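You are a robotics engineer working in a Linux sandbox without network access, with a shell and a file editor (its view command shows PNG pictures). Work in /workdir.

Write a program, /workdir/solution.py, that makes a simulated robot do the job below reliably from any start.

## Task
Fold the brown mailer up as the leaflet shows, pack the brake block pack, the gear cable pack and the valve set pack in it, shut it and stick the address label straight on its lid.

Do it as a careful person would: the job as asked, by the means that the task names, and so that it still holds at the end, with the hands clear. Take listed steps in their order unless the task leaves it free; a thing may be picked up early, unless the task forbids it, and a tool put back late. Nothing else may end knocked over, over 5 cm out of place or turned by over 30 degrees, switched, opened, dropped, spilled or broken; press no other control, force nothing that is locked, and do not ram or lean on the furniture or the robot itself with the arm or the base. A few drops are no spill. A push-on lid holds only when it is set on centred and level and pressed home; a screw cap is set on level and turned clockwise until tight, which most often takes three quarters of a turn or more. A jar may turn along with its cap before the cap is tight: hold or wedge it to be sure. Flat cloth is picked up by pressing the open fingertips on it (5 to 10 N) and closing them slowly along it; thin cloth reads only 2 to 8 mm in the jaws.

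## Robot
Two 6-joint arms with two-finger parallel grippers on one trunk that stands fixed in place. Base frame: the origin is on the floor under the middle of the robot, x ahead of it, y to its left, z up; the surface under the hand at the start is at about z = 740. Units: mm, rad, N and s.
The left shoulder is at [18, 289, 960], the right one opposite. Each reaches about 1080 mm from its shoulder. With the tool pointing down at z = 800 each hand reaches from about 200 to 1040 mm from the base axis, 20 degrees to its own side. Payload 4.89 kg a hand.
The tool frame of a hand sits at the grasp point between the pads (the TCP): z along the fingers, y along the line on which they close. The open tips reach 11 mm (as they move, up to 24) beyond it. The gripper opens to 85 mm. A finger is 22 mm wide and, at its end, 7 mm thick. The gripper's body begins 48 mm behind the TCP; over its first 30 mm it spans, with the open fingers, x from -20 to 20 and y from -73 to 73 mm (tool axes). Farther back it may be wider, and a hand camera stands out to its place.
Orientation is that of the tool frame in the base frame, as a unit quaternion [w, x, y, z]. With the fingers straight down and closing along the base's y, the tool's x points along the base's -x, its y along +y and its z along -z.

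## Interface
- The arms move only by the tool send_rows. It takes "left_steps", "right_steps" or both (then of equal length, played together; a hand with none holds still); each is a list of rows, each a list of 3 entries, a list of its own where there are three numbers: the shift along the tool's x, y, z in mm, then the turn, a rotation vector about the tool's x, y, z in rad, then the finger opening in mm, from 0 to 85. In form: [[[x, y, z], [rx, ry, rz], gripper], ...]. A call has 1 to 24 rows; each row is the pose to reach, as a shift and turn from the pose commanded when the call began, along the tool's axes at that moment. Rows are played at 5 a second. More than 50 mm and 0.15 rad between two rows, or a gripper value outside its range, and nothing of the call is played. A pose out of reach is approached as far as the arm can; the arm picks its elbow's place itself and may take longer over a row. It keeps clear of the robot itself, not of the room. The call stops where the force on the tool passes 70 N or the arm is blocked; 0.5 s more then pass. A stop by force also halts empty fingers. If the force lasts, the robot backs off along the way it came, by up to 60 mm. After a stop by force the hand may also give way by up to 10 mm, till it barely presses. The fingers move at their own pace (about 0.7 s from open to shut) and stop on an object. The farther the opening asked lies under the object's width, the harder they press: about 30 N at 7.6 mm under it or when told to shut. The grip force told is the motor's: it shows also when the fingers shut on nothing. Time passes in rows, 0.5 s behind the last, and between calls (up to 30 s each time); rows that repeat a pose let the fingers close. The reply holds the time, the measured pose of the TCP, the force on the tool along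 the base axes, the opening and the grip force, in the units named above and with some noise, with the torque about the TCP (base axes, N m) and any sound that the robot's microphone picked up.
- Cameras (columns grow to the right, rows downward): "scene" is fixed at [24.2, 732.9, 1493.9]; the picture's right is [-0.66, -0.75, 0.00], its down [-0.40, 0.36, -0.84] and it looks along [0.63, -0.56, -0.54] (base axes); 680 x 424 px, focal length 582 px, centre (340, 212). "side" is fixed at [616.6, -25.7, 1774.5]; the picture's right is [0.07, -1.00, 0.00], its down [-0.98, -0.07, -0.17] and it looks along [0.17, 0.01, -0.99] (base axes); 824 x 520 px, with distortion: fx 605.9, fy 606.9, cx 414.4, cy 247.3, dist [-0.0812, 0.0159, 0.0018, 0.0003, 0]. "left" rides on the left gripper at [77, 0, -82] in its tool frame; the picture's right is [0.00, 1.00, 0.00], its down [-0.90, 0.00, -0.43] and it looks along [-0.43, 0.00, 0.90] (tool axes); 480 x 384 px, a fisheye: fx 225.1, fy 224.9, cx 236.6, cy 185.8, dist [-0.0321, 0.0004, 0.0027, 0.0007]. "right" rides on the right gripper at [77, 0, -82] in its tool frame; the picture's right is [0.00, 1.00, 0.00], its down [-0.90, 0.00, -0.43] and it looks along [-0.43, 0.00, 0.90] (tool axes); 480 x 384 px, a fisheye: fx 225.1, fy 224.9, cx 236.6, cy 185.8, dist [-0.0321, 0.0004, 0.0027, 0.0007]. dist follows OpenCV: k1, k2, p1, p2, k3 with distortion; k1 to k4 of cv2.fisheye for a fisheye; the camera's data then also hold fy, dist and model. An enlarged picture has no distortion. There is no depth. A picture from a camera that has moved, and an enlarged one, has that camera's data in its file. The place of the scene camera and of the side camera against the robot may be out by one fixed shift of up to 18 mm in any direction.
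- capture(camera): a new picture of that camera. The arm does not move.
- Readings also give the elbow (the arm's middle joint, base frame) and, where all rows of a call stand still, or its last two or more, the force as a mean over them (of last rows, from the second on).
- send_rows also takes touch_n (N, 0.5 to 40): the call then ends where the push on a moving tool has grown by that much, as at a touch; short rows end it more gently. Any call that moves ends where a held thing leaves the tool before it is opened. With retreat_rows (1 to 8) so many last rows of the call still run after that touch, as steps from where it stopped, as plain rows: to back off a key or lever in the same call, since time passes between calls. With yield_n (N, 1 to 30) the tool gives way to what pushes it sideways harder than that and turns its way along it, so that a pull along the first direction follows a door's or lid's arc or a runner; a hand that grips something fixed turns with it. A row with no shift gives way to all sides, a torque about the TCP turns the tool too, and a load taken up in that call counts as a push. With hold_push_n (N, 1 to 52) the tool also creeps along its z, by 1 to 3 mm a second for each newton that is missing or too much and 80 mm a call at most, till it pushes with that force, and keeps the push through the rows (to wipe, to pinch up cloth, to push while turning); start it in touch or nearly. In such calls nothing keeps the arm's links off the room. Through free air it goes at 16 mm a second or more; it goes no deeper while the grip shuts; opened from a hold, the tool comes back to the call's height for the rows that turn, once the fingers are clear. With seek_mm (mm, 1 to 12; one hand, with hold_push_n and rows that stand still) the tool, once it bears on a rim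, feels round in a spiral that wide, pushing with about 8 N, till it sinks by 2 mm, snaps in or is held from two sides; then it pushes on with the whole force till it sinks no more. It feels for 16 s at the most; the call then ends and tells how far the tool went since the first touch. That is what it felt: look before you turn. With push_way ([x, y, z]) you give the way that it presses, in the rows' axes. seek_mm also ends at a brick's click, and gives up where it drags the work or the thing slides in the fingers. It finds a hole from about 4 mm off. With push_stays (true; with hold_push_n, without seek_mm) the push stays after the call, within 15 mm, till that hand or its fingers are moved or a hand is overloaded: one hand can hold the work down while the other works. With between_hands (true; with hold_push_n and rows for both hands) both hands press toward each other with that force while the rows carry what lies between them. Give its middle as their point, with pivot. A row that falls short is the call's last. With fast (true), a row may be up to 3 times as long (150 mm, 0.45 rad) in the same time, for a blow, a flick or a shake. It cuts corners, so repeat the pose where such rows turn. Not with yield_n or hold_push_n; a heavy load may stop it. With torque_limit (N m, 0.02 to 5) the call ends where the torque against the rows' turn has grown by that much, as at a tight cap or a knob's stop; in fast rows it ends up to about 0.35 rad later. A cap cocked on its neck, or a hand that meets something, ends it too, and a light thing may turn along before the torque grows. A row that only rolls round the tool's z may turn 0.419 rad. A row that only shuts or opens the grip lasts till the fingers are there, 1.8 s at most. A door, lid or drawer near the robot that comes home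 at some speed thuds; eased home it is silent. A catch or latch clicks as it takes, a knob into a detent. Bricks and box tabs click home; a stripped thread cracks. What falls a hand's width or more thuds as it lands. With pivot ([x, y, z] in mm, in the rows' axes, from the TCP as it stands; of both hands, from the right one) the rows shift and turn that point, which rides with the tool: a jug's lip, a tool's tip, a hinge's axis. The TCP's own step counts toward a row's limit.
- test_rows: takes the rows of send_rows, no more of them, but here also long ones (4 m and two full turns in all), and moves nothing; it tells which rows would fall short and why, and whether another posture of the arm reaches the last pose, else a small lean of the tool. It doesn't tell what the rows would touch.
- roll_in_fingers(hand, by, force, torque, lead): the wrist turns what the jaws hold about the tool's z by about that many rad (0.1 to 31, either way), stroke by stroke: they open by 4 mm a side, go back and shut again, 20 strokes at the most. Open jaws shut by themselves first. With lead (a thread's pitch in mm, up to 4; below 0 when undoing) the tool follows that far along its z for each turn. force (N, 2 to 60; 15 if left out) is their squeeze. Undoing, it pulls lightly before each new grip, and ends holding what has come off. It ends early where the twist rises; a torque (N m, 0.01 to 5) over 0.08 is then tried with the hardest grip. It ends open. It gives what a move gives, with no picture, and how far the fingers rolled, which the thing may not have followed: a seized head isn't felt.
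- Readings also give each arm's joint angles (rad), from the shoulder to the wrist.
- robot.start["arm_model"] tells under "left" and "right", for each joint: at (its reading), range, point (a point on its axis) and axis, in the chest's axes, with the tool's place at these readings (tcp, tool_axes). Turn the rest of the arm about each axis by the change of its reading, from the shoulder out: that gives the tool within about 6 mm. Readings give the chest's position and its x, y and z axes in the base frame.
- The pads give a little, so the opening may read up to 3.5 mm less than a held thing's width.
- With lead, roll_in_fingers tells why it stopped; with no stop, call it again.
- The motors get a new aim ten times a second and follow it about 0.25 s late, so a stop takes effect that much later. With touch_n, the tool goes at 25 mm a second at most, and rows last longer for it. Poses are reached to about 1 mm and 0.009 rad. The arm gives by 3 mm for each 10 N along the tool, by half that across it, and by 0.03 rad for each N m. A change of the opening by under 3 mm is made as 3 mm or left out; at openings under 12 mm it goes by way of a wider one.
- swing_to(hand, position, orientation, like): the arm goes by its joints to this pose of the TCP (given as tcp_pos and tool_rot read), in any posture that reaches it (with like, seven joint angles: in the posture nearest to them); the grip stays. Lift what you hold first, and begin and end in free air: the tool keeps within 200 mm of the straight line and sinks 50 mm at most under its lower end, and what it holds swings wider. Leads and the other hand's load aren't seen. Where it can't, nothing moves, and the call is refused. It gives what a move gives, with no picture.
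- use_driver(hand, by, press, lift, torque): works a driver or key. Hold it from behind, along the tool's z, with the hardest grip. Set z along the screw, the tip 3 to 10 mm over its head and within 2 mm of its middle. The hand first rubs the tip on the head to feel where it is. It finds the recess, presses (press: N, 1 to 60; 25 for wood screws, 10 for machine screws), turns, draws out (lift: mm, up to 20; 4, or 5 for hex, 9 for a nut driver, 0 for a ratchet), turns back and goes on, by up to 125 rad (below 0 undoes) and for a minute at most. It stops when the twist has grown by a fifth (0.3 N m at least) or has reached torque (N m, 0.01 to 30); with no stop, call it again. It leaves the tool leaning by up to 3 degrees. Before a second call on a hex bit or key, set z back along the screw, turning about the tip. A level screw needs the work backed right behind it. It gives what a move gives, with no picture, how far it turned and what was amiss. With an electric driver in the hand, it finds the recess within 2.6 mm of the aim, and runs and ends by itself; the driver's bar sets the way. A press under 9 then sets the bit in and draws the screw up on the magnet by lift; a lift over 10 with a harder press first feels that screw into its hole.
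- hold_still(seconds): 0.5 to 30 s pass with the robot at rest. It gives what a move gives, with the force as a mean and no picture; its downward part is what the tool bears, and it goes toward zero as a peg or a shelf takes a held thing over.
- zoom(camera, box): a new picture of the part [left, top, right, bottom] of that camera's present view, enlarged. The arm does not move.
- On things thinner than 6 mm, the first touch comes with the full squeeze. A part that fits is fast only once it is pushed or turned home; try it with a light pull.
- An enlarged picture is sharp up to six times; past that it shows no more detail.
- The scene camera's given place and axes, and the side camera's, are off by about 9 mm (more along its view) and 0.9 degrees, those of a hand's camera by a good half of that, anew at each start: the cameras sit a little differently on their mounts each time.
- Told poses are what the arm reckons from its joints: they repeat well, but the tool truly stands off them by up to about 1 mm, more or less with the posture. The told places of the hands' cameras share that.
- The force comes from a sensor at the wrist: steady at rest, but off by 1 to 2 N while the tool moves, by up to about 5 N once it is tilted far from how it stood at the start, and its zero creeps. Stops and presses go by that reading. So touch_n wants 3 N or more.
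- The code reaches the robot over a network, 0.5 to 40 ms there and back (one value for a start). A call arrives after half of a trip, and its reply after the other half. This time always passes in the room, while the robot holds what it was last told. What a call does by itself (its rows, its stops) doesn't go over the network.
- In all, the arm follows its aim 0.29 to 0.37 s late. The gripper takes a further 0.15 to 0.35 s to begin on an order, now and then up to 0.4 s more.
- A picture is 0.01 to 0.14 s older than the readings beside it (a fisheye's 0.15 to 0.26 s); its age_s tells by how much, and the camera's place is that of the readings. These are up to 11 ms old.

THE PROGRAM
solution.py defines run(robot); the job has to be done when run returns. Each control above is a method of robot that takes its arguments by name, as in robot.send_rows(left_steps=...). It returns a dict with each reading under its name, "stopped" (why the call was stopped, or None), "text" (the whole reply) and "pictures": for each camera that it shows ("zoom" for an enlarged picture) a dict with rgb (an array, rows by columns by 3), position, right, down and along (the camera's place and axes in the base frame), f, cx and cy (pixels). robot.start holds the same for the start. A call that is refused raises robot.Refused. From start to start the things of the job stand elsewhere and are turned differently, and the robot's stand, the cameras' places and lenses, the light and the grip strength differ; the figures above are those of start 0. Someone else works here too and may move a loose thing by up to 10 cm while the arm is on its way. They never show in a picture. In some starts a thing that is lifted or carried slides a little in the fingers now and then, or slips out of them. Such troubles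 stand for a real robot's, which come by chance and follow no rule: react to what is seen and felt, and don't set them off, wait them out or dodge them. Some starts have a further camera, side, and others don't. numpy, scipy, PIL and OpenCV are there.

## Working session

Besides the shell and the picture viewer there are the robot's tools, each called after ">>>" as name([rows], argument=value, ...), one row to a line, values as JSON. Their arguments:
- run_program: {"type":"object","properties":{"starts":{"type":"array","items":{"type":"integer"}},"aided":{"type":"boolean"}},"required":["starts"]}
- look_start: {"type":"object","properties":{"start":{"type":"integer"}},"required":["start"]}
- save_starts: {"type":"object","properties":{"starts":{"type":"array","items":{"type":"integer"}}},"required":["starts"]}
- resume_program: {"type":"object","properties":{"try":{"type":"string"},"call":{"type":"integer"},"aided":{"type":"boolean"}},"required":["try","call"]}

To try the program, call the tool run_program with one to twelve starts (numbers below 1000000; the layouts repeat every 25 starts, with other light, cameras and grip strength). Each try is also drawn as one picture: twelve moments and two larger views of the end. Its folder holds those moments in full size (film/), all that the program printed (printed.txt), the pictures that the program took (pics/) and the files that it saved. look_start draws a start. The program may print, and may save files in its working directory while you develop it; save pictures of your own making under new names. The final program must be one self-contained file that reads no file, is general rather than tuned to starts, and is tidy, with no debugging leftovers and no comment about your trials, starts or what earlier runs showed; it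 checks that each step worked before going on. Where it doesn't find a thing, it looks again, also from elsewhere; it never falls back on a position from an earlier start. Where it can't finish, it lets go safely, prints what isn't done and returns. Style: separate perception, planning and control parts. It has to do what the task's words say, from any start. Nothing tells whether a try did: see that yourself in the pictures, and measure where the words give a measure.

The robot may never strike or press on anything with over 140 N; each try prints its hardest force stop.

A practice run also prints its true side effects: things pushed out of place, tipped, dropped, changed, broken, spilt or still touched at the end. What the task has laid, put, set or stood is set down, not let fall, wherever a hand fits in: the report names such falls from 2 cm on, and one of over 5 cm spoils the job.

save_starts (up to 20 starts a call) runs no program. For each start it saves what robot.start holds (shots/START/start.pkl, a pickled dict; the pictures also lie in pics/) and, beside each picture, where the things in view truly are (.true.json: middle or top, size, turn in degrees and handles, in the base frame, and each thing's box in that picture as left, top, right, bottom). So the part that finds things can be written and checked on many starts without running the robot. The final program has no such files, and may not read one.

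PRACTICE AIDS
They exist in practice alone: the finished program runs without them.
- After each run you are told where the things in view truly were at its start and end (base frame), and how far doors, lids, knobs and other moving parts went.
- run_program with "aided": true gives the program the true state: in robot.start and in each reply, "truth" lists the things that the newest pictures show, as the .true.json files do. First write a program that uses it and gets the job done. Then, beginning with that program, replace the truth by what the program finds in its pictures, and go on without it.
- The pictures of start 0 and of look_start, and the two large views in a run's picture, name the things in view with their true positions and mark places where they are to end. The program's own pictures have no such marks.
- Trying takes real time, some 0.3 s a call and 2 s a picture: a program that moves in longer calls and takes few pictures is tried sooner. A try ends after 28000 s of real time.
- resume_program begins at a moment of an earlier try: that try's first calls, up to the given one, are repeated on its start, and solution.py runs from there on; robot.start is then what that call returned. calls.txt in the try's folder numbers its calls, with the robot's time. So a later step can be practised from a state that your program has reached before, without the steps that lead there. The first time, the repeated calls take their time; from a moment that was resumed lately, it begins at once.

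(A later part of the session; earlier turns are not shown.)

```bash
cd /workdir; cat src/5_job.py
```

```text
# ======================================================================================
# The job: its steps, each checked and tried again if need be
# ======================================================================================

TRIES = 4
CRUISE_HEIGHT = 260


def both(name, angle):
    return {f'{side} {name}': angle for side in HANDS}


def uprighting(side):
    """The right side is closed first, and from then on it holds the long walls."""
    return plan_uprighting() if side == 'right' else []


class Job:
    """Keeps what is known of the things, and does the steps of the job."""

    def __init__(self, robot):
        self.rig = Rig(robot)
        self.eyes = Eyes()
        self.room = None
        self.mailer, self.folds = None, {}
        self.station = None
        self.packs = {}
        self.label = None
        self.carried = None

    def steps(self):
        return [('find the things', self.survey),
                ('bring the mailer to the edge of the table', self.bring_to_edge),
                ('fold the front wall', self.fold_front_wall),
                ('fold the back wall', self.fold_back_wall),
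                ('fold the ears', self.fold_ears),
                ('fold the side walls', self.fold_side_walls),
                ('put the packs in', self.pack_all),
                ('fold the wings and the tuck', self.fold_lid),
                ('shut the lid', self.shut_lid),
                ('stick the label on', self.stick_label)]

    # ---- Looking

    def shots(self, cameras=HANDS):
        pictures = {camera: self.rig.picture(camera) for camera in cameras}
        return [self.eyes.shot(camera, picture, self.rig.balls()) for camera, picture in pictures.items()]

    def stance(self):
        """A frame near the mailer, square to the robot, in which the places to look from are given."""
        x, y = (720, 0) if self.mailer is None else self.mailer[:2, 3]
        return planar(np.clip(x, 620, 760), np.clip(y, -120, 120), -90, TABLE)

    def home(self, hand):
        return path([self.stance() @ for_hand(hand, HOME)], opening=0)

    def rise(self, hand, height):
        """The hand's way up to a height: back along its own axis until it is over the walls, then straight up."""
        back = drawn_back(self.rig.aim[hand], 100)
        back = back if self.rig.reaches(hand, back) else self.rig.aim[hand]
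        return path([back, raised(back, max(0, TABLE + height - back[2, 3]))])

    def go_home(self, hands=HANDS):
        """The hands rise, then go to the sides of the mailer. Neither may be under or round anything."""
        self.rig.move({hand: self.rise(hand, 170) + self.home(hand) for hand in hands})

    def views(self, hands=HANDS):
        """Shots from one lookout after the other, for as long as they are asked for."""
        for lookout, hand in product(LOOKOUTS, hands):
            self.rig.move({hand: path([self.stance() @ for_hand(hand, lookout)])})
            shots = self.shots([hand])
            self.rig.move({hand: self.home(hand)})
            yield shots

    def find(self, what, detect, shots, hands=HANDS):
        """What detect finds in the shots, or else in further ones from elsewhere."""
        found = detect(shots)
        if found is None:
            self.go_home(hands)
            for more in self.views(hands):
                found = detect(more)
                if found is not None:
                    break
            else:
                raise Trouble(f'the {what} is not to be seen')
        return found

    def look(self, guesses=(), hands=HANDS):
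        """Measure the mailer's pose and folds. guesses are changes that its folds may have undergone."""
        loose = dict.fromkeys(springy(self.folds), 4)
        loose.update({name: 15 for guess in guesses for name in guess})
        guesses = [{**self.folds, **guess, 'base': 0} for guess in (*guesses, {})]
        # While the back wall is bent only a little, the lid may lie flat and hold the base up.
        guesses += [{**folds, 'base': folds['back wall']} for folds in guesses if 10 < folds.get('back wall', 0) < 60]
        self.mailer, self.folds = self.find(
            'mailer', lambda shots: self.eyes.mailer(shots, self.mailer, guesses, loose), self.shots(hands), hands)

    def survey(self):
        """Find all the things, calibrate the hands' cameras on the flat mailer and feel for the table's edge."""
        start = [self.eyes.shot(camera, self.rig.robot.start['pictures'][camera], self.rig.balls())
                 for camera in (*HANDS, 'scene')]
        for _ in range(TRIES):
            self.mailer = self.find('mailer', self.eyes.flat_mailer, start)
            self.go_home()
            start = self.shots()
            shots = start + [shot for more in self.views() for shot in more]
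            mailer = self.eyes.calibrate(shots, self.find('mailer', self.eyes.flat_mailer, start))
            if mailer is not None:
                break
        else:
            raise Trouble('the views of the mailer do not agree')
        self.mailer = mailer
        self.label = self.find('label', self.eyes.label_on_stand, shots)
        for pack in PACKS:
            self.packs[pack] = self.find(pack.name, lambda some: self.eyes.pack(some, pack), shots)
        left, right = (self.feel_edge(hand) for hand in HANDS)
        yaw = np.degrees(np.arctan2(*(right - left)[1::-1]))
        self.room = Room(planar(np.interp(0, [right[1], left[1]], [right[0], left[0]]), 0, yaw, TABLE))
        self.rig.table_front = min(left[0], right[0])
        self.eyes.wood = table_face(self.room.edge)

    def feel_edge(self, hand):
        """A point on the table's front edge, beside the mailer."""
        points = solid_points(mailer_solids(self.mailer, {}))
        front = points[points[:, 0] < points[:, 0].min() + 110, 1]
        y = max(front.max() + 45, 150) if hand == 'left' else min(front.min() - 45, -150)

        def probe(x, z):
            return tool((x, y, TABLE + z), attitude(0, 0, 180))

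        for x in points[:, 0].min() - np.array([60, 130, 200]):
            x = min(x, 620)
            self.rig.move({hand: path([probe(x, 130), probe(x, 30)])})
            if not self.rig.feel(hand, probe(x, -12)) and self.rig.feel(hand, probe(x + 260, -12)):
                edge = self.rig.measured(hand)[0, 3] + 11
                self.rig.move({hand: path([probe(edge - 40, -12), probe(edge - 40, 130)]) + self.home(hand)})
                return np.array([edge, y])
            self.rig.move({hand: path([raised(self.rig.aim[hand], 130)])})
        raise Trouble('the edge of the table is not to be felt')

    # ---- Moving the mailer and shoving packs

    def handy(self, stations, erected):
        """Those stations at which the arms have reach to spare, or else all of them."""
        far = [(hand, shift(y=14) @ frame) for hand, frames in farthest_poses(erected).items() for frame in frames]
        return [station for station in stations
                if all(self.rig.reaches(hand, station @ frame) for hand, frame in far)] or stations

    def bring_to_edge(self):
        stations = self.handy(self.room.folding_stations(), erected=False)
        route, blocking = self.room.plan(self.mailer, self.packs, self.label, stations)
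        self.station = route[-1]
        for _ in range(2):
            if not blocking:
                break
            sweep = self.room.sweep(route)
            for pack in sorted(blocking, key=lambda pack: -self.room.along(self.packs[pack])):
                self.shove(pack, lambda spot: not self.room.in_the_way(
                    route, sweep, solid_points([(spot, pack.slab)]), 28))
            self.go_home()
            self.look()
            route, blocking = self.room.plan(self.mailer, self.packs, self.label, [self.station])
        for goal in route[1:-1]:
            self.drag(goal, lambda: self.room.length(self.mailer, goal) < 25)
        self.seat(exactly=True)

    def seated(self, exactly):
        """Whether the mailer is at its station: exactly so where its sides are to overhang as planned."""
        sides = np.array([(-142, -55, 0), (142, -55, 0)])
        along, depth, _ = np.abs(apply(inverse(self.station) @ self.mailer, sides) - sides).max(axis=0)
        return along < 20 and depth < (6 if exactly else 16)

    def seat(self, exactly=False):
        """Bring the mailer to its station, if it is not there and its lid is not in the way."""
        if self.folds.get('front wall', 0) < 60:
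            self.drag(self.station, lambda: self.seated(exactly))
            return
        for _ in range(TRIES):
            if self.seated(exactly) or self.folds.get('lid', 0) > 35:
                return
            self.slide()
        raise Trouble('the mailer does not stay where it is put')

    def drag(self, goal, arrived):
        """Drag the flat mailer with two fingertips."""
        for _ in range(4 * TRIES):
            if arrived():
                return
            tracks = self.room.stroke(self.mailer, goal, self.folds)
            poses = {hand: [fingertip(point, DOWN, attitude(10, 180, 180)) for point in track]
                     for hand, track in tracks.items()}
            self.rig.move({hand: path([raised(poses[hand][0], z) for z in (110, 30)]) for hand in HANDS})
            self.rig.move({hand: path([raised(poses[hand][0], 2)], 10) for hand in HANDS})
            self.rig.move({hand: path([raised(poses[hand][0], -4)], 3, wait=0.4)
                           + path([raised(frame, -4) for frame in poses[hand]], wait=0.4)
                           + path([raised(poses[hand][-1], 15)], 10) for hand in HANDS})
            self.mailer = self.room.leg(self.mailer, goal, [min(1, 110 / self.room.length(self.mailer, goal))])[0]
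            self.go_home()
            self.look()
        raise Trouble('the mailer does not follow the fingers')

    def slide(self):
        """Slide the mailer to its station by its front wall."""
        here = self.mailer @ panel_frames(self.folds)['base'] @ FRONT_PINCH
        there = self.station @ FRONT_PINCH
        self.rig.move({'right': path([drawn_back(here, 190), here @ shift(z=-35)], opening=44)})
        if not self.rig.feel('right', here):
            self.rig.grip('right', 0)
            if self.rig.width('right') > 1:
                self.rig.move({'right': path([there], 15, wait=0.4)})
                self.mailer = self.station
            self.rig.grip('right', 44)
        self.go_home()
        self.look()

    def cruise(self, hand, target, opening):
        """Go to a pose from above, passing over the open lid."""
        here = self.rig.aim[hand]
        if np.linalg.norm((target - here)[:2, 3]) > 30:
            height = CRUISE_HEIGHT if self.folds.get('back wall', 0) > 10 > self.folds.get('lid', 0) else 130
            self.rig.move({hand: self.rise(hand, height) + path([drawn_back(target, height), target], opening=opening)})
        else:
            self.rig.move({hand: path([target], opening=opening)})

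    def free_for_hand(self, frame, opening):
        """Whether the right hand reaches the pose, and can come down to it clear of the mailer."""
        points = solid_points(mailer_solids(self.mailer, self.folds))[::3]
        points = points[points[:, 2] > TABLE + 12]
        way = [frame, *(drawn_back(raised(frame, 70), height) for height in span(100, CRUISE_HEIGHT, 40))]
        return (all(hand_gap(place, opening, points) > 8 for place in way)
                and all(self.rig.reaches('right', place) for place in (way[0], way[1], way[-1])))

    def sight(self, pack):
        """Look for a pack from where the right hand is. Tells whether it lies where it was thought to."""
        before, shots = self.packs[pack], self.shots(['right'])
        found = self.eyes.pack(shots, pack, around(before))
        self.packs[pack] = found if found is not None else self.find(
            pack.name, lambda some: self.eyes.pack(some, pack), shots)
        return found is not None and min(self.room.length(before, end) for end in grips(pack, found)) < 25

    def shove(self, pack, suits):
        """Drag a pack with the fingertips until it lies at a place that suits. Tells whether it does."""
        for _ in range(2 * TRIES):
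            start = self.packs[pack]
            if suits(start):
                return True
            press = next((frame for frame in shoving_poses(pack, start) if self.free_for_hand(frame, 0)), None)
            if press is None:
                break
            self.cruise('right', raised(press, 70), 0)
            if not self.sight(pack):
                continue
            flat = [solid for solid in mailer_solids(self.mailer, self.folds) if solid[0][2, 2] > 0.99]
            start, press = self.packs[pack], shift(*(self.packs[pack] - start)[:3, 3]) @ press
            spot = self.room.parking(pack, self.packs, flat, suits)
            if spot is None:
                break
            way = (spot - start)[:3, 3]
            way *= min(1 + 12 / np.linalg.norm(way), 70 / np.linalg.norm(way))
            self.rig.move({'right': path([raised(press, 20)])})
            idle = self.rig.lift_force('right')
            if self.rig.feel('right', raised(press, -5)):
                self.rig.bear_down('right', 9, idle)
                end = shift(*way * OVERDRAG) @ self.rig.aim['right']
                self.rig.move({'right': path([end], 10, wait=0.4)})
                self.packs[pack] = shift(*way) @ start
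            self.rig.move({'right': path([raised(self.rig.aim['right'], 75)], 20)})
            self.sight(pack)
        return False

    # ---- Folding

    def play(self, hand, waypoints, side='right'):
        """Run a path that is given in the mailer's frame, mirrored if it is for the left side."""
        waypoints = [point._replace(pose=for_hand(side, point.pose)) for point in waypoints]
        self.rig.move({hand: placed(self.mailer, waypoints)})

    def confirm(self, hand):
        """Look once more, with this hand's camera, just before the mailer is worked on."""
        before = self.mailer
        self.look(hands=[hand])
        distance, angle = apart(before, self.mailer)
        if distance > 10 or angle > 4:
            raise Trouble('the mailer has moved')

    def hold(self, hold, side='right'):
        """Press the mailer on the table with the hand from the other side."""
        hand, spot = OTHER[side], self.mailer @ for_hand(side, hold.pose)
        self.rig.move({hand: path([raised(spot, 130), raised(spot, 70)], opening=hold.opening)})
        idle = self.rig.lift_force(hand)
        if not self.rig.feel(hand, raised(spot, -6)) or self.rig.measured(hand)[2, 3] > spot[2, 3] + 8:
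            raise Trouble('the mailer is not under the fingers')
        self.rig.bear_down(hand, hold.force, idle)

    def back_off(self):
        """Take both hands off whatever they are at, and out of the way."""
        pinching = [hand for hand in HANDS if self.rig.opening[hand] == 0 and self.rig.width(hand) > 1]
        for hand in pinching:
            self.rig.grip(hand, self.rig.width(hand) + 25)
        self.rig.move({hand: path([self.rig.aim[hand] @ shift(z=-70)], 15) for hand in HANDS
                       if self.rig.aim[hand][2, 3] < TABLE + 200 or hand in pinching} or {'left': self.home('left')})
        self.go_home()

    def work(self, action, outcomes, wanted, exactly=False):
        """Do an action on the mailer until the wanted folds are seen to lie in their ranges.

        outcomes are the changes of its folds that the action may bring, the intended one first.
        """
        def amiss():
            return [name for name, (low, high) in wanted.items() if not low <= self.folds.get(name, 0) <= high]

        for attempt in range(TRIES):
            if not amiss():
                return
            self.seat(exactly or attempt > 0)
            try:
                action()
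                self.go_home()
            except Trouble as trouble:
                print(f'Starting a step over: {trouble}')
                self.back_off()
            self.look(outcomes)
        for name in amiss():
            raise Trouble(f'the {name} stands at {self.folds.get(name, 0):.0f} degrees')

    def held(self, hold, plan, side='right'):
        """An action: one hand holds the mailer down while the other runs the path that plan gives."""
        def action():
            self.hold(hold, side)
            self.confirm(side)
            self.play(side, plan(), side)
        return action

    def fold_front_wall(self):
        self.work(self.held(BACK_WALL_HOLD, plan_back_crease),
                  [{'back wall': 27}], {'back wall': (18, 50)}, exactly=True)
        self.work(self.held(FLAT_HOLD, plan_front_wall),
                  [{'front wall': 94, **both('front ear', -42)}, {'front wall': 45}],
                  {'front wall': (80, 110)}, exactly=True)

    def fold_back_wall(self):
        def from_rest(hold, plan):
            return self.held(hold, lambda: plan(self.folds['back wall']))

        self.work(from_rest(BASE_HOLD, plan_back_lift), [{'back wall': 41}], {'back wall': (34, 170)})
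        self.work(from_rest(SIDE_HOLD, plan_back_wall),
                  [{'back wall': 90, 'lid': 0, **both('back ear', -30)}, {'back wall': 142}, {'back wall': 65}],
                  {'back wall': (82, 170)})
        self.work(from_rest(SIDE_HOLD, plan_back_freeing), [{'back wall': 90, 'lid': 0}], {'back wall': (76, 108)})

    def fold_ears(self):
        for side in ('right', 'left'):
            self.fold_ear_pair(side)

    def fold_ear_pair(self, side):
        ears = {end: f'{side} {end} ear' for end in ('back', 'front')}

        def plan():
            return [point for end, ear in ears.items() if self.folds[ear] < 60
                    for point in plan_ear(end, self.folds[f'{end} wall'], self.folds[ear])]

        self.work(self.held(INSIDE_HOLD, plan, side),
                  [dict.fromkeys(ears.values(), 82), *({ear: 82} for ear in ears.values())],
                  dict.fromkeys(ears.values(), (60, 110)))

    def fold_side_walls(self):
        for side in ('right', 'left'):
            self.crease_side(side)
            self.close_side(side)

    def crease_side(self, side):
        outer = f'{side} outer wall'
        waypoints = uprighting(side) + plan_side_crease()
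        self.work(self.held(FIRM_INSIDE_HOLD, lambda: waypoints, side),
                  [{outer: 30, 'front wall': 90, 'back wall': 90}], {outer: (22, 60)}, exactly=True)

    def close_side(self, side):
        outer, top, inner = (f'{side} {name}' for name in ('outer wall', 'wall top', 'inner wall'))

        def plan():
            if self.folds.get(top, 0) + self.folds.get(inner, 0) < 35:
                return plan_side_wall(self.folds[outer])
            return uprighting(side) + plan_side_retake(self.folds[outer])

        def close():
            self.rig.heard = ''
            self.held(FIRM_INSIDE_HOLD, plan, side)()
            for depth in (10, 14):
                self.play(side, plan_side_press(depth), side)
                if 'click' in self.rig.heard:
                    break

        closed = {outer: 90, top: 87, inner: 93, f'{side} front ear': 90, f'{side} back ear': 90}
        self.work(close, [closed, {outer: 50, top: 37, inner: 65}, {outer: 41, top: 48, inner: 22}, {outer: 46}],
                  {outer: (82, 98)})
        self.folds.update({**closed, 'front wall': 90, 'back wall': 89.5})

    # ---- Packing

    def grip_for(self, pack, frame):
        """The pack's pose as seen from an end from which the hand can take it, or None."""
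        return next((end for end in grips(pack, frame)
                     if self.free_for_hand(end @ pack_grip(pack), pack.width + 18)), None)

    def pick(self, pack):
        """Take a pack from the table. Gives the pose at which it lay."""
        for _ in range(2 * TRIES):
            if not self.shove(pack, lambda spot: self.grip_for(pack, spot) is not None):
                break
            self.cruise('right', raised(self.grip_for(pack, self.packs[pack]) @ pack_grip(pack), 60), pack.width + 18)
            end = self.grip_for(pack, self.packs[pack]) if self.sight(pack) else None
            if end is None:
                continue
            grip = end @ pack_grip(pack)
            self.rig.move({'right': path([raised(grip, 25)], 20)})
            if not self.rig.feel('right', grip):
                self.rig.grip('right', pack.width - 8)
                if self.holds(pack):
                    self.carried = pack
                    return end
                self.rig.grip('right', pack.width + 18)
            self.rig.move({'right': path([raised(grip, 60)], 20)})
        raise Trouble(f'the {pack.name} is not to be gripped')

    def holds(self, pack):
        return self.rig.squeeze('right') > 5 and abs(self.rig.width('right') - pack.width) < 5

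    def put_in(self, pack):
        start = inverse(self.mailer) @ self.pick(pack)
        self.play('right', path([frame @ pack_grip(pack) for frame in plan_carry(pack, start)], 30))
        if self.holds(pack):
            self.confirm('left')
            above, inside = (frame @ pack_grip(pack) for frame in (above_slot(pack), pack_in_box(pack)))
            self.play('right', path([above, blend(above, inside, 0.7)], 12))
            self.rig.feel('right', self.mailer @ inside)
            self.rig.grip('right', pack.width + 5)
            self.carried = None
            self.play('right', path([above], 15) + path([tool((0, -10, 130), side_attitude(0))]))
        self.carried = None

    def is_in(self, pack):
        frame = self.eyes.pack(self.shots(['right']), pack, around(self.mailer, 90), CARD)
        if frame is None:
            return False
        x, y, _ = np.abs(solid_points([(inverse(self.mailer) @ frame, pack.slab)])).max(axis=0)
        return x < 88 and y < 58

    def pack_all(self):
        self.station = self.handy(self.room.packing_stations(self.packs, self.label), erected=True)[0]
        for pack in PACKS:
            for _ in range(TRIES):
                self.seat()
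                self.put_in(pack)
                done = self.is_in(pack)
                self.go_home()
                if done:
                    del self.packs[pack]
                    break
                self.look()
                self.packs[pack] = self.find(pack.name, lambda some: self.eyes.pack(some, pack), self.shots())
            else:
                raise Trouble(f'the {pack.name} is not in the box')
        self.look()

    # ---- Shutting

    def fold_lid(self):
        def upright():
            self.play('right', path([raised(WALL_PINCH, 90), raised(WALL_PINCH, 30)], opening=40))
            self.confirm('left')
            self.play('right', path([WALL_PINCH], 10) + path([WALL_PINCH], opening=0, wait=FINGER_TIME))
            self.play('left', plan_lid_uprighting(self.folds['lid']) + plan_lid_release())
            self.play('right', path([WALL_PINCH], opening=40, wait=FINGER_TIME) + path([raised(WALL_PINCH, 70)]))

        def wing(side):
            def action():
                self.play(OTHER[side], plan_lid_pinch(self.folds['lid']), side)
                self.confirm(side)
                self.play(side, plan_wing(), side)
                self.play(OTHER[side], plan_lid_release(), side)
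            return action

        self.work(upright, [{'lid': 0}], {'lid': (-10, 12)})
        for side in ('right', 'left'):
            name = f'{side} wing'
            self.work(wing(side), [{name: 91}, {name: 50}], {name: (80, 110)})
        self.work(self.held(RIM_HOLD, lambda: plan_tuck(self.folds['lid'])),
                  [{'lid': 20, 'tuck': 46}, {'tuck': 46}], {'lid': (8, 45), 'tuck': (32, 90)})

    def shut_lid(self):
        self.work(self.held(RIM_HOLD, lambda: plan_shutting(self.folds['lid'], self.folds['tuck'])),
                  [SHUT, {'lid': 70, 'tuck': 90}, {'lid': 48, 'tuck': 70}], {'lid': (78, 98)})
        self.folds.update(SHUT)

    # ---- Labelling

    def take_label(self):
        for _ in range(2 * TRIES):
            before = self.label
            self.cruise('left', before @ LABEL_VIEW, 0)
            shots = self.shots(['left'])
            found = self.eyes.label_on_stand(shots, before)
            self.label = found if found is not None else self.find('label', self.eyes.label_on_stand, shots, ['left'])
            if apart(before, self.label)[0] > 25:
                continue
            self.rig.move({'left': placed(self.label, plan_label_nip())})
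            self.rig.move({'left': placed(self.label, plan_label_peel())})
            return
        raise Trouble('the label is not to be gripped')

    def stick_label(self):
        self.take_label()
        spot = self.mailer @ LABEL_SPOT
        self.rig.move({'left': path([raised(spot @ laying(LABEL_DROOP), 50)], 30)})
        self.confirm('right')
        spot = self.mailer @ LABEL_SPOT
        self.rig.move({'left': placed(spot, path([raised(laying(LABEL_DROOP), 10)], 15)
                                      + path(map(laying, span(LABEL_DROOP, 8, 3)), 4))})
        self.rig.move({'right': placed(spot, path([shift(x=40) @ thumb(25, 60), thumb(25, 8)])
                                       + path([thumb(25, -2)], 4, wait=0.6))})
        self.rig.move({'left': placed(spot, path([raised(laying(8), 3)], opening=20, wait=FINGER_TIME)
                                      + path([shift(y=-40, z=3) @ laying(8)], 6)
                                      + path([shift(-150, -60, 80) @ laying(8)]))})
        self.rig.move({'right': placed(spot, plan_dabs())})
        self.go_home()
        self.look([{'lid': 91}])
        label = self.eyes.label_near(self.shots(), self.mailer @ LABEL_SPOT, ON_TABLE)
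        if label is None or abs(yaw_of(inverse(self.mailer) @ label)) > 8:
            raise Trouble('the label is not seen to lie straight on the lid')

    def let_go(self):
        """End safely: set down what is carried, and take the hands clear."""
        if self.carried is not None and self.holds(self.carried):
            here = self.rig.aim['right']
            self.rig.feel('right', raised(here, TABLE + 24 - here[2, 3]))
            self.rig.grip('right', self.carried.width + 8)
        self.back_off()


def run(robot):
    job = Job(robot)
    steps = job.steps()
    for index, (_, step) in enumerate(steps):
        try:
            step()
        except (Trouble, robot.Refused) as trouble:
            print(f'Stopped: {trouble}. Not done: {", ".join(name for name, _ in steps[index:])}.')
            try:
                job.let_go()
            except (Trouble, robot.Refused) as more:
                print(f'The hands could not be taken clear: {more}.')
            return
    print('The mailer is folded, packed, shut and labelled.')
```

```bash
cd /workdir; cat src/3_planning.py
```

```text
# ======================================================================================
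# Planning: hand paths in the frames of the things, and room on the table
# ======================================================================================
# Paths at the mailer are written for the right hand at the right side; mirrored() gives
# the left hand's. Card springs back, so each crease is bent past its mark and held there.

Waypoint = namedtuple('Waypoint', 'pose opening step wait')
Hold = namedtuple('Hold', 'pose opening force', defaults=(0, 20))

SETTING_TIME = 3.0
FINGER_TIME = 0.8


def path(poses, step=40, opening=None, wait=0.0):
    """Waypoints through the poses at step mm a row, resting at the last one for wait seconds."""
    poses = list(poses)
    openings = [opening] * len(poses) if np.ndim(opening) == 0 else opening
    waits = [0.0] * (len(poses) - 1) + [wait]
    return [Waypoint(frame, width, step, rest) for frame, width, rest in zip(poses, openings, waits)]


def placed(frame, waypoints):
    return [point._replace(pose=frame @ point.pose) for point in waypoints]


def mirrored(frame):
    return np.diag([-1.0, 1, 1, 1]) @ frame @ np.diag([1.0, -1, 1, 1])


def for_hand(hand, frame):
    return frame if hand == 'right' else mirrored(frame)


def attitude(lean, towards, camera):
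    """A hand leaning from upright towards one azimuth, with its camera at another."""
    (sin, cos), (y, x) = sin_cos(lean), sin_cos(towards)
    return axes((-sin * x, -sin * y, -cos), np.array([*sin_cos(camera)[::-1], 0]))


def tool(point, rotation, opening=0, offset=(0, 0, 0)):
    """The hand's pose with the middle of its fingertips, moved by offset, at the point."""
    return pose(point - rotation @ np.add(offset, (0, 0, tip_length(opening))), rotation)


def fingertip(point, push, rotation):
    """The shut hand just touching, in the direction push, the plane through the point."""
    tip = np.vstack([finger_points(0, finger) for finger in (1, -1)]) - (0, 0, tip_length(0))
    reach = (tip[tip[:, 2] >= -12] @ rotation.T @ push).max()
    return tool(point - reach * push, rotation)


def against(folds, name, spot, rotation, opening=0, finger=0, offset=(0, 0, 0)):
    """The hand with a fingertip (0 for both) against a panel's outer face, at a spot of the flat mailer."""
    panel = panel_frames(folds)[name]
    hand = tool(apply(panel, (*spot, 0)), rotation, opening, np.add(offset, (0, finger * (opening / 2 + 3), 0)))
    points = np.vstack([finger_points(opening, side) for side in (1, -1) if side * finger >= 0])
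    points = apply(inverse(panel) @ hand, points)
    depth = points[PANELS[name].slab.distance(points) <= 0, 2].max()
    return pose(-depth * panel[:3, 2]) @ hand


def drawn_back(frame, height):
    """The hand drawn back along its own axis until it is at least this high over the table."""
    return frame @ shift(z=min(0, (TABLE + height - frame[2, 3]) / min(frame[2, 2], -0.5)))


def along_keys(keys, count):
    """Even steps from each row of numbers to the next."""
    return [row for a, b in zip(keys, keys[1:]) for row in np.linspace(a, b, count)]


# ---- Places to look from

HOME = tool((235, -35, 190), attitude(22, 0, -90))
LOOKOUTS = (tool((90, -40, 230), attitude(5, 0, -120)), tool((150, 30, 240), attitude(10, 0, -10)),
            tool((330, 40, 200), attitude(10, -90, -90)))
LABEL_VIEW = tool((0, -22, 91), attitude(20, -90, -90))


# ---- The long walls. The mailer's front overhangs the table, so a finger gets under it.

OVERFOLD = 160
BACK_WALL_HOLD = Hold(fingertip((10, 88, CARD), DOWN, attitude(20, 180, 180)))
FLAT_HOLD = Hold(fingertip((-15, 25, CARD), DOWN, attitude(40, 180, 180)), force=25)
BASE_HOLD = Hold(fingertip((10, -7, CARD), DOWN, attitude(40, 180, -90)), force=21)
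SIDE_HOLD = Hold(tool((-172, 9, CARD), attitude(21, 180, 180), 56, (11, 0, 0)), opening=56)


def ramp(angle, hinge, length, lean, depth=10, press=0.0):
    """The fingertip under a panel that points to the front from its hinge, raised by angle."""
    rotation = attitude(lean, -90, -90)
    sin, cos = sin_cos(angle)
    normal, outward = np.array([0, sin, cos]), np.array([0, -cos, sin])
    if angle < 90 - lean:
        return tool(hinge + length * outward - CARD / 2 * normal, rotation, offset=(-11, 0, -depth))
    return fingertip(hinge + (length - depth) * outward + (press - CARD / 2) * normal, normal, rotation)


def behind(angle, radius, x, rotation, bend=0.0, press=0.0):
    """The fingertip behind the back wall, or behind the lid, which leads the wall by bend."""
    wall = min(radius, 58.8)
    sin, cos = sin_cos(angle)
    point = np.array([x, 54 + wall * cos, CARD / 2 + wall * sin])
    if radius > wall:
        sin, cos = sin_cos(angle + bend)
        point += (radius - wall) * np.array([0, cos, sin])
    normal = np.array([0, -sin, cos])
    return fingertip(point + (press - CARD / 2) * normal, normal, rotation)


def plan_back_crease():
    """Rock the base up about the back crease, so that the lid later stands off the table."""
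    def under(angle):
        return ramp(angle, (38, 54, CARD / 2), 167, min(45, 82 - angle), depth=14)

    start, end = shift(y=-22) @ under(-3), shift(y=-30) @ under(14)
    return (path([raised(start, 130), raised(start, 60)], opening=0) + path([start], 15)
            + path(map(under, span(-3, 62, 4)), 15, wait=SETTING_TIME)
            + path([*map(under, span(62, 14, 6)), end], 20) + path([shift(y=-20, z=100) @ end]))


def plan_front_wall():
    """Fold the wall over. Its ears may wedge it there, so the fingertip then sweeps it up from inside."""
    def under(angle, press=0.0):
        return ramp(angle, (38, -54, CARD / 2), 58.8, np.interp(angle, [45, 120], [45, 15]), press=press)

    def inside(y, z):
        return tool((55, y, z), attitude(12, 90, -90))

    start = shift(y=-22) @ under(-8)
    return (path([raised(start, 130), raised(start, 60)], opening=0) + path([start, under(-8)], 15)
            + path([*map(under, span(-8, OVERFOLD, 5)), under(OVERFOLD, 8)], 8, wait=1.5 * SETTING_TIME)
            + path([*map(under, span(155, 75, 10)), shift(y=-15, z=50) @ under(75), inside(22, 90)])
            + path([inside(22, 12), inside(-22, 14)], 15) + path([inside(-10, 110)]))


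def at_wing(angle, bend, towards=0):
    """The fingertip against the far edge of the right wing, with the back wall at angle."""
    rotation = attitude(20, towards, 0)
    if angle + bend >= 90:
        return behind(angle, 133, 97, rotation, bend)
    (wall_sin, wall_cos), (sin, cos) = sin_cos(angle), sin_cos(angle + bend)
    point = (97, 54 + 58.8 * wall_cos + 92 * cos + CARD / 2 * sin, CARD / 2 + 58.8 * wall_sin + 92 * sin - 18)
    return fingertip(point, np.array([0, -1.0, 0]), rotation)


def reach_wing(angle):
    """The hand comes down behind the wing, leaning towards the robot for the sake of its reach."""
    start = shift(y=15) @ at_wing(angle, 0, towards=-25)
    return path([shift(110, -30, 100) @ start, raised(start, 60), start], opening=0)


def plan_back_lift(rest):
    """Pull the lid up from its rest angle, so that the back wall stays half raised."""
    low = rest - 7
    return (reach_wing(low)
            + path([at_wing(a, min(10, a - low)) for a in span(low, 82, 4)[1:]], 14, wait=SETTING_TIME)
            + path([at_wing(a, 0) for a in span(85, 33, 6)], 20) + reach_wing(33)[::-1])


def on_back_wall(angle, radius, press=0.0):
    return behind(angle, radius, 37, attitude(35, 55, 0), press=press)


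def plan_back_wall(rest):
    """Pull the lid over to the front, slide down to the back wall and press that over."""
    def slide(part):
        rotation = attitude(20 + 15 * part, 55 * part, 0)
        return behind(124 + 16 * part, 133 - 85 * part, 97 - 60 * min(1, 1.5 * part), rotation, 10 * (1 - part))

    low = rest - 8
    press = along_keys(((140, 48, 0), (157, 47, 7)), 10)
    return (reach_wing(low) + path([at_wing(a, min(10, a - low)) for a in span(low, 124, 4)[1:]], 14)
            + path(map(slide, np.linspace(0, 1, 14)), 10)
            + path([on_back_wall(*key) for key in press], wait=1.5 * SETTING_TIME) + plan_back_release())


def plan_back_release():
    """Let the wall rise, and leave sideways behind the ear."""
    def aside(x, y, towards):
        return tool((x, y, 30), attitude(35, towards, 0))

    ease = [on_back_wall(155 - 65 * part, 42 - 14 * part) for part in np.linspace(0, 1, 8)]
    return (path([*ease, aside(82, 89, 48), aside(117, 94, 42), aside(147, 94, 35)], 12)
            + path([raised(aside(207, 73, 30), 45), HOME], 25))


def plan_back_freeing(wall):
    """Push the lid up by its end, should the ears have wedged the back wall folded over at this angle."""
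    def under(slope):
        sin, cos = sin_cos(wall)
        return ramp(slope, (25, 54 + 58.8 * cos, CARD / 2 + 58.8 * sin), 157.5, min(45, 85 - slope), depth=14)

    low = max(180 - wall, 35) - 12
    start = shift(y=-30) @ under(low)
    return (path([shift(x=200, z=60) @ start, shift(x=120) @ start, start], opening=0)
            + path(map(under, span(low, 75, 4)), 15, wait=SETTING_TIME) + path([shift(200, -50) @ under(75)]))


# ---- The ears and the side walls

INSIDE_HOLD = Hold(fingertip((-38, -7, CARD), DOWN, attitude(11, 205, -122)))
FIRM_INSIDE_HOLD = INSIDE_HOLD._replace(force=28)
INNER_FINGER = 1
SPREAD = 44
OFF_LID = 8
# The hand's lean, its way and the camera's place, each as a table over the ear's angle.
EAR_ATTITUDES = {
    'back': (([20, 80], [48, 44]), ([-35, 20, 80, 150], [30, 2, -18, -55]), ([0, 80], [-125, -105])),
    'front': (([60, 150], [24, 36]), ([-55, -20, 110, 160], [-35, 0, -5, 8]), ([0, 110], [-100, -95])),
}


def side_attitude(lean):
    """A hand that closes across a side wall: it leans outwards, and to the front to keep off the lid."""
    return turn((1, 0, 0), OFF_LID)[:3, :3] @ attitude(lean, 0, -90)


def plan_ear(end, wall, rest):
    """Push the front or back ear round into the box, from its rest angle on a wall that stands at this angle."""
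    def push(angle):
        rotation = attitude(*(np.interp(angle, *table) for table in EAR_ATTITUDES[end]))
        folds = {f'{end} wall': np.interp(angle, [0, 90], [wall, 90]), f'right {end} ear': angle}
        return against(folds, f'right {end} ear', (125, 76 * outward), rotation)

    outward, low = 1 if end == 'back' else -1, min(rest, -20) - 4
    start = shift(50, 18 * outward) @ push(low)
    return (path([shift(40, -20 * (outward + 1), 90) @ start, raised(start, 30)], opening=0)
            + path([start, shift(8, 16 * outward) @ push(low)], 15)
            + path(map(push, span(low, OVERFOLD, 8)), 14, wait=SETTING_TIME)
            + path([*map(push, span(OVERFOLD, 76, 12)), shift(x=60, z=70) @ push(76)], 25))


def plan_uprighting():
    """Folding the ears pulls the long walls outwards, which lifts the ears in the way of the side's top.

    They are nudged back to just short of upright, as the inner wall has to pass between them.
    """
    def back(angle):
        return against({'back wall': angle}, 'back wall', (84, 88), attitude(55, 20, -140))

    def front(angle):
        return against({'front wall': angle}, 'front wall', (70, -100), attitude(30, -50, -100))

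    return (path([shift(70, 10, 70) @ back(74), shift(x=40) @ back(74), back(74)], opening=0)
            + path([back(88)], 5, wait=0.4) + path([back(78), shift(x=60) @ back(78)], 20)
            + path([shift(x=90, z=30) @ front(72), front(72)])
            + path([front(85)], 5, wait=0.4) + path([front(70), shift(x=50, z=30) @ front(70)], 20))


def plan_side_crease():
    """Lift the side by its overhanging front edge, so that its far end stays off the table."""
    def under(angle):
        rotation = attitude(58, np.interp(angle, [15, 65], [-90, -60]), -90)
        return against({'right outer wall': angle}, 'right outer wall', (142, -55.5), rotation, offset=(-11, 0, -12))

    start, end = shift(y=-25) @ under(-8), shift(y=-35) @ under(16)
    return (path([shift(x=40, z=130) @ start, raised(start, 40)], opening=0) + path([start], 20)
            + path(map(under, span(-8, 66, 4)), 12, wait=SETTING_TIME)
            + path([*map(under, span(66, 16, 6)), end], 20) + path([shift(40, -20, 110) @ end]))


def plan_side_wall(rest):
    """Raise the side from its rest angle, press its narrow top over the ears and roll the inner wall in."""
    def heave(angle):
        opening = np.interp(angle, [55, 85], [0, SPREAD])
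        spot = (np.interp(angle, [15, 50], [208, 193]), 0)
        rotation = side_attitude(np.interp(angle, [35, 90], [45, 25]))
        return against({'right outer wall': angle}, 'right inner wall', spot, rotation, opening, INNER_FINGER), opening

    def roll(angle):
        rotation = side_attitude(np.interp(angle, [0, 60, 90], [25, 15, 11]))
        folds = {'right outer wall': 90, 'right wall top': angle}
        spot = (np.interp(angle, [5, 45], [193, 180]), 0)
        return against(folds, 'right inner wall', spot, rotation, SPREAD, INNER_FINGER)

    low = rest - 7
    poses, openings = zip(*map(heave, span(low, 90, 4)))
    start = shift(x=28) @ poses[0]
    return (path([shift(x=20, z=110) @ start, raised(start, 40)], opening=0) + path([start], 15)
            + path(poses, 12, openings) + path(map(roll, span(0, 90, 5)), 8) + plan_inner_wall())


def plan_side_retake(rest):
    """Raise a side that has sprung back curled: the open jaws reach round it, and shut on its top."""
    def outer_finger(opening, lean):
        return tool((96, 0, 48), side_attitude(lean), opening, (0, -INNER_FINGER * opening / 2, 0))

    outer = PANELS['right outer wall']
    poses = [turn(outer.axis, angle - 90, outer.hinge) @ outer_finger(66, 20) for angle in span(rest - 8, 90, 4)]
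    keys = along_keys(((66, 20), (30, 20), (29, 10)), 10)
    start = poses[0] @ shift(z=-45)
    return (path([raised(start, 90), start], opening=66) + path(poses, 10)
            + path([outer_finger(*key) for key in keys], 5, [opening for opening, _ in keys]) + plan_inner_wall())


def plan_inner_wall():
    """Set the top's crease, push the inner wall down into the box, then out until its tabs find their slots."""
    def inner_finger(*keys):
        return [tool((x, 0, z), side_attitude(lean), SPREAD, (0, INNER_FINGER * SPREAD / 2, 0)) for x, z, lean in keys]

    return (path(inner_finger((68, 50, 10), (67, 38, 8)), 2, SPREAD, wait=SETTING_TIME)
            + path(inner_finger((66, 30, 4), (66, 11, -5)), 4)
            + path(inner_finger((72, 13, -5), (92, 22, -5), (93, 23, -5), (94, 18, -5), (95, 9, -5)), 2, wait=0.4)
            + path(inner_finger((72, 12, -5), (72, 75, 0))))


def plan_side_press(depth):
    """Press on the wall's top, so that the tabs click into the base."""
    def on_top(z):
        return tool((87.5, 0, z), side_attitude(0))

    return (path([on_top(90)], opening=0, wait=FINGER_TIME) + path([on_top(68)], 10)
            + path([on_top(62 - depth)], 3, wait=0.8) + path([on_top(110)]))


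# ---- The packs
< truncated lines 318-363 >
... 15)]


def hand_gap(frame, opening, points):
    """How near a hand at this pose comes to the points."""
    balls = hand_balls(opening)
    gaps = np.linalg.norm(apply(frame, balls[:, :3])[:, None] - points, axis=2) - balls[:, 3:]
    return gaps.min(initial=np.inf)


# ---- The lid

OPEN_BOX = {'front wall': 90, 'back wall': 90,
            **{f'{side} {name}': 90 for side in HANDS
               for name in ('front ear', 'back ear', 'outer wall', 'wall top', 'inner wall')}}
SHUT = {'lid': 91, 'tuck': 90, 'back wall': 91}
WALL_PINCH = tool((90, -13, 40), attitude(30, -90, -90))
FRONT_PINCH = tool((35, -54, 40), attitude(0, 0, 0))
RIM_HOLD = Hold(tool((-95, -5, 62), attitude(23, 180, 180), 60, (-3, 0, 0)), opening=60, force=22)


def lid_frames(lid, tuck=0.0):
    return panel_frames({**OPEN_BOX, 'lid': lid, 'tuck': tuck})


def lid_pinch(lid):
    """The left jaws across the top of the lid, reaching over the tuck."""
    return lid_frames(lid)['lid'] @ tool((10, 209, CARD / 2), attitude(90, 102, 180))


def plan_lid_pinch(lid):
    """Ends with the left jaws shut on the lid."""
    pinch = lid_pinch(lid)
    return (path([shift(x=-200, z=80) @ pinch, raised(pinch, 80)], opening=60) + path([pinch], 20)
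            + path([pinch], opening=0, wait=FINGER_TIME))


def plan_lid_uprighting(lid):
    """The left hand takes the reclining lid where it can reach it, and bends it upright."""
    top = apply(lid_frames(lid)['tuck'], (0, 270.3, 0))
    pinch = shift(y=max(0, top[1] - 54 - 29)) @ lid_pinch(0)
    return (path([shift(x=-200, z=90) @ pinch, raised(pinch, 90)], opening=85) + path([pinch], 20)
            + path([lid_pinch(0)], 5, 4) + path([lid_pinch(0)], opening=0, wait=FINGER_TIME)
            + path(map(lid_pinch, span(0, 25, 4)), wait=SETTING_TIME) + path(map(lid_pinch, span(25, 0, 4))))


def plan_lid_release():
    pinch = lid_pinch(0)
    return path([pinch], opening=50, wait=FINGER_TIME) + path([raised(pinch, 80), shift(x=-200, z=80) @ pinch])


def plan_wing():
    def push(angle):
        lean, towards = np.interp(angle, [90, 160], [40, 56]), np.interp(angle, [-5, 90, 160], [20, -30, -72])
        rotation = attitude(lean, towards, np.interp(angle, [0, 160], [-70, -10]))
        return against({**OPEN_BOX, 'right wing': angle}, 'right wing', (119, 170), rotation)

    start = shift(y=12) @ push(-10)
    return (path([shift(x=70) @ start, start], opening=0)
            + path(map(push, span(-10, 160, 8)), 12, wait=SETTING_TIME)
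            + path([*map(push, span(160, 75, 12)), shift(x=70) @ push(75)], 25))


def tuck_pinch(lid, tuck):
    return lid_frames(lid, tuck)['tuck'] @ tool((0, 242, CARD / 2), attitude(90, 90, 0))


def plan_tuck(lid):
    """Twist the tuck over, and pull the lid forward by it so that it stays leaning over the box."""
    pinch, end = tuck_pinch(lid, 0), tuck_pinch(20, 46)
    twist_over = along_keys(((lid, 0), (-6, 91)), 16)
    pull = along_keys(((-6, 91), (25, 52), (46, 39)), 7)
    ease = along_keys(((46, 39), (20, 46)), 8)
    back_off = end @ shift(z=-50)
    return (path([shift(x=200, z=42) @ pinch, raised(pinch, 42)], opening=40) + path([pinch], 15)
            + path([pinch], opening=0, wait=FINGER_TIME)
            + path([tuck_pinch(*key) for key in twist_over], wait=SETTING_TIME)
            + path([tuck_pinch(*key) for key in pull], wait=SETTING_TIME)
            + path([tuck_pinch(*key) for key in ease]) + path([end], opening=40, wait=FINGER_TIME)
            + path([back_off, shift(x=150, z=30) @ back_off]))


def astride_corner(lid, tuck, lean, slack=0.0):
    """The pose and opening with one fingertip on the tuck and the other on the lid."""
    frames, rotation = lid_frames(lid, tuck), attitude(lean, -90, 0)
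    across = rotation[:, 1] * np.sign(rotation[1, 1])
    on_tuck, crease = apply(frames['tuck'], (0, 248.5, 0)), apply(frames['lid'], (0, 217.5, 0))
    normal = frames['lid'][:3, 2]
    opening = float(np.clip((crease - on_tuck) @ normal / (across @ normal) + slack, 0, 85))
    return tool(on_tuck + across * opening / 2, rotation, opening), opening


def on_lid(lid, opening, press=0.0):
    """The pose and opening with the rear fingertip on the lid."""
    rotation = attitude(25, -90, 0)
    across = rotation[:, 1] * np.sign(rotation[1, 1])
    point = apply(lid_frames(lid)['lid'], (0, 177.5, press))
    return tool(point - across * opening / 2, rotation, opening), opening


def plan_shutting(lid, tuck):
    """Curl the tuck under between the fingers, lead it in behind the front wall and press the lid down."""
    keys = ((lid, tuck, 0, 12), (max(lid, 40), max(tuck, 55), 0, 10), (48, 80, 5, 6), (50, 121, 18, 0),
            (62, 121, 25, 0), (70, 116, 25, 0))
    poses, openings = zip(*[astride_corner(*key) for key in along_keys(keys, 7)])
    presses, press_openings = zip(on_lid(71, 56), on_lid(76, 66), on_lid(90, 66), on_lid(90, 66, 5))
    return (path([shift(x=170, z=60) @ poses[0], raised(poses[0], 50)], opening=openings[0])
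            + path(poses[:1], 15) + path(poses, 8, openings) + path(presses, 3, press_openings, wait=SETTING_TIME)
            + path([raised(presses[-1], 25)], 8) + path([raised(presses[-1], 90)]))


# ---- The label

LABEL_SPOT = shift(x=18, z=60.4) @ turn((1, 0, 0), 1.3)
LABEL_DROOP = 32


def nip(y=-26.0, z=0.0):
    """The jaws above and below the label's lower end."""
    return tool((0, y, z), attitude(62, -90, 180))


def plan_label_nip():
    start = nip(-66, 4)
    return (path([raised(start @ shift(z=-40), 70), start], opening=30) + path([nip(z=4)], 10)
            + path([nip(z=4)], opening=0, wait=FINGER_TIME))


def plan_label_peel():
    return path([nip(-24, 14), nip(-20, 29), nip(-18, 54)], 5) + path([nip(-18, 94)], 10)


def laying(angle):
    """The jaws with the label's far end on the lid and the label rising to them at angle."""
    sin, cos = sin_cos(angle)
    return nip(38 - 64.5 * cos, 64.5 * sin)


def thumb(y, z):
    return tool((0, y, z), attitude(15, 0, -90))


def plan_dabs():
    """Press the label down, spot by spot, from the end that is already stuck."""
    waypoints = []
    for y in (25, 11, -3, -17, -30):
        waypoints += path([thumb(y, 12)], 15) + path([thumb(y, -3)], 5, wait=0.6) + path([thumb(y, 12)], 8)
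    return waypoints


# ---- Room on the table

def farthest_poses(erected):
    """For each hand, the poses that take most reach, in erecting the box or in shutting it."""
    ear = plan_ear('back', 90, -45)[:4]
    plans = ({'right': plan_tuck(0)[:2], 'left': plan_lid_uprighting(-25)[:2]} if erected else
             {'right': plan_back_lift(22)[:4] + plan_back_release()[8:10] + ear,
              'left': [point._replace(pose=mirrored(point.pose)) for point in ear]})
    return {hand: [point.pose for point in plan] for hand, plan in plans.items()}


OVERHANG = 21
BALANCE = shift(y=55)
OVERDRAG = 1.25
LOW_SWEEP = Slab(rectangle(-255, 255, -120, 30), 0)
HIGH_SWEEP = Slab([(-350, -120), (350, -120), (350, 30), (270, 190), (-270, 190), (-350, 30)], 0)


class Room:
    """Plans where on the table the flat mailer is folded and by which way it is dragged there.

    edge is a frame on the table's front edge, turned like a mailer whose front is along it.
    """

    CELL, HALF = 4, 100

    def __init__(self, edge):
        self.edge = edge
        cells = np.arange(-self.HALF, self.HALF + 1) * self.CELL
        grid = np.stack(np.meshgrid(cells, cells, indexing='ij'), axis=-1)
        self.field = np.min([panel.slab.distance(grid) for panel in PANELS.values()], axis=0)
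        self.corners = np.vstack([panel.slab.rims[0] for panel in PANELS.values()])[::4]

    def station(self, along, inset=0.0):
        """The mailer's pose at a place along the edge, with its front overhanging unless it is inset."""
        return self.edge @ shift(along, 54 - OVERHANG + inset)

    def depth(self, points):
        """How far points lie behind the table's edge."""
        return apply(inverse(self.edge), points)[..., 1]

    def along(self, thing):
        return apply(inverse(self.edge), thing[:3, 3])[0]

    def gaps(self, mailers, points):
        """How near the flat mailer comes to each point, over all these poses."""
        local = np.einsum('mji,mpj->mpi', mailers[:, :3, :3], points - mailers[:, None, :3, 3])
        cells = np.clip(np.rint(local[..., :2] / self.CELL).astype(int) + self.HALF, 0, 2 * self.HALF)
        return self.field[cells[..., 0], cells[..., 1]].min(axis=0)

    @staticmethod
    def leg(start, end, parts):
        """Poses on the way from start to end, turning about the mailer's point of balance."""
        a, b = start @ BALANCE, end @ BALANCE
        yaw, by = yaw_of(a), yaw_of(inverse(a) @ b)
        return np.array([planar(*(a + part * (b - a))[:2, 3], yaw + part * by, TABLE) @ inverse(BALANCE)
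                         for part in parts])

    @staticmethod
    def length(start, end):
        distance, angle = apart(start @ BALANCE, end @ BALANCE)
        return distance + 2.6 * angle

    def routes(self, mailer, station):
        """Ways to the station, as lists of poses: straight, or by a place where the mailer turns."""
        yield [mailer, station]
        start, end = mailer @ BALANCE, station @ BALANCE
        by = yaw_of(inverse(start) @ end)
        for x, y, part in product((-40, 0, 40, 80), (-80, -40, 0, 40, 80), (0, 0.5, 1)):
            via = planar(end[0, 3] + x, (start[1, 3] + end[1, 3]) / 2 + y, yaw_of(start) + part * by, TABLE)
            yield [mailer, via @ inverse(BALANCE), station]

    def sweep(self, route):
        return np.vstack([self.leg(a, b, span(0, 1, 14 / (1 + self.length(a, b)))) for a, b in zip(route, route[1:])])

    def in_the_way(self, route, sweep, thing, margin):
        """Whether the mailer on its route, or a hand at the station, comes too near a thing's points."""
        at_start = self.gaps(sweep[:1], thing).min()
        return (self.gaps(sweep, thing).min() < min(margin, at_start - 4)
                or LOW_SWEEP.distance(apply(inverse(route[-1]), thing)).min() < margin)

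    def folding_stations(self):
        return [self.station(along) for along in range(-60, 150, 15)]

    def plan(self, mailer, packs, label, stations):
        """The best route to one of the stations, and the packs that have to make way for it."""
        stand = solid_points([(label @ STAND_FOOT[0], STAND_FOOT[1])])[::3]
        tall = solid_points([(label, LABEL)])
        things = {pack: solid_points([(frame, pack.slab)])[::4] for pack, frame in packs.items()}
        farthest = max(self.depth(apply(mailer, self.corners)).max(), 320) + 10
        best = (np.inf, None, None)
        for station in stations:
            if HIGH_SWEEP.distance(apply(inverse(station), tall)).min() < 15:
                continue
            for route in self.routes(mailer, station):
                cost = sum(self.length(a, b) + 80 for a, b in zip(route, route[1:])) + abs(self.along(station)) / 2
                if cost >= best[0]:
                    continue
                sweep = self.sweep(route)
                reach = max(self.depth(apply(frame, self.corners)).max() for frame in sweep[::2])
                if reach > farthest or self.in_the_way(route, sweep, stand, 20):
                    continue
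                blocking = [pack for pack, points in things.items() if self.in_the_way(route, sweep, points, 15)]
                best = min(best, (cost + 500 * len(blocking), route, blocking), key=lambda option: option[0])
        if best[1] is None:
            raise Trouble('there is no room to bring the mailer to the edge of the table')
        return best[1:]

    def parking(self, pack, packs, mailer, suits):
        """The nearest pose that suits, to which a pack can be shoved without meeting anything, or None."""
        start = packs[pack]
        others = [(frame, other.slab) for other, frame in packs.items() if other is not pack]
        outermost = max(self.along(frame) for frame in packs.values()) + 50
        offsets = sorted(product(range(-192, 193, 12), repeat=2), key=lambda offset: np.hypot(*offset))
        for room, (x, y) in product((30, 12), offsets[1:]):
            spot = shift(x, y) @ start
            if self.along(spot) > outermost or self.depth(spot[:3, 3]) < 65 or spot[0, 3] > max(start[0, 3], 920):
                continue
            way = [solid_points([(blend(start, spot, part), pack.slab)])[::4] for part in np.linspace(0, 1, 7)]
            gaps = [min(slab.distance(apply(inverse(frame), points)).min() for frame, slab in others + mailer)
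                    for points in way]
            if min(gaps) >= min(10, gaps[0] - 1) and gaps[-1] > room and suits(spot):
                return spot
        return None

    def packing_stations(self, packs, label):
        """Poses for the erected box, those wholly on the table and well between packs and label first."""
        by_packs = min(self.along(frame) for frame in packs.values()) - 250
        by_label = self.along(label) + 220
        places = sorted(range(-60, 61, 10), key=lambda along: max(0, along - by_packs)
                        + 3 * max(0, by_label - along) + 0.2 * abs(along))
        return [self.station(along, OVERHANG + inset) for inset in (10, 0, -10) for along in places[:5]]

    def stroke(self, mailer, goal, folds):
        """For each hand, the fingertip's points for one drag of the mailer towards the goal.

        The fingertips slip on the card, so they go farther than the mailer is to go.
        """
        frames = panel_frames({**folds, 'base': 0})
        flat = [panel.slab for name, panel in PANELS.items() if frames[name][2, 2] > 0.99]

        def inside(points, margin):
            return np.min([slab.distance(points) for slab in flat], axis=0) < -margin

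        spots = np.array([(x, y, CARD) for x in range(-200, 201, 10) for y in range(-100, 251, 10)], float)
        tall = solid_points(mailer_solids(np.eye(4), {**folds, 'base': 0}))
        room = np.linalg.norm(spots[:, None, :2] - tall[tall[:, 2] > 25, :2], axis=2).min(axis=1, initial=np.inf)
        spots = spots[inside(spots, 20) & (room > 65)]
        for longest in (130, 70, 35):
            part = min(1.0, longest / max(self.length(mailer, goal), 1))
            poses = self.leg(mailer, goal, np.linspace(0, part * OVERDRAG, 14))
            slip = inverse(self.leg(mailer, goal, [part])[0]) @ poses[-1]
            tracks = np.stack([apply(frame, spots[inside(apply(slip, spots), 5)]) for frame in poses], axis=1)
            tracks = tracks[(self.depth(tracks).min(axis=1) > 15) & (tracks[..., 0].max(axis=1) < 900)]
            offsets = tracks[:, None] - tracks[None]
            spread = np.minimum(offsets[..., 1].min(axis=2), 260) - 0.1 * np.abs(offsets[..., 0]).max(axis=2)
            if spread.max(initial=0) > 180:
                return dict(zip(HANDS, tracks[list(np.unravel_index(spread.argmax(), spread.shape))]))
        raise Trouble('the hands find no places to drag the mailer by')
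```

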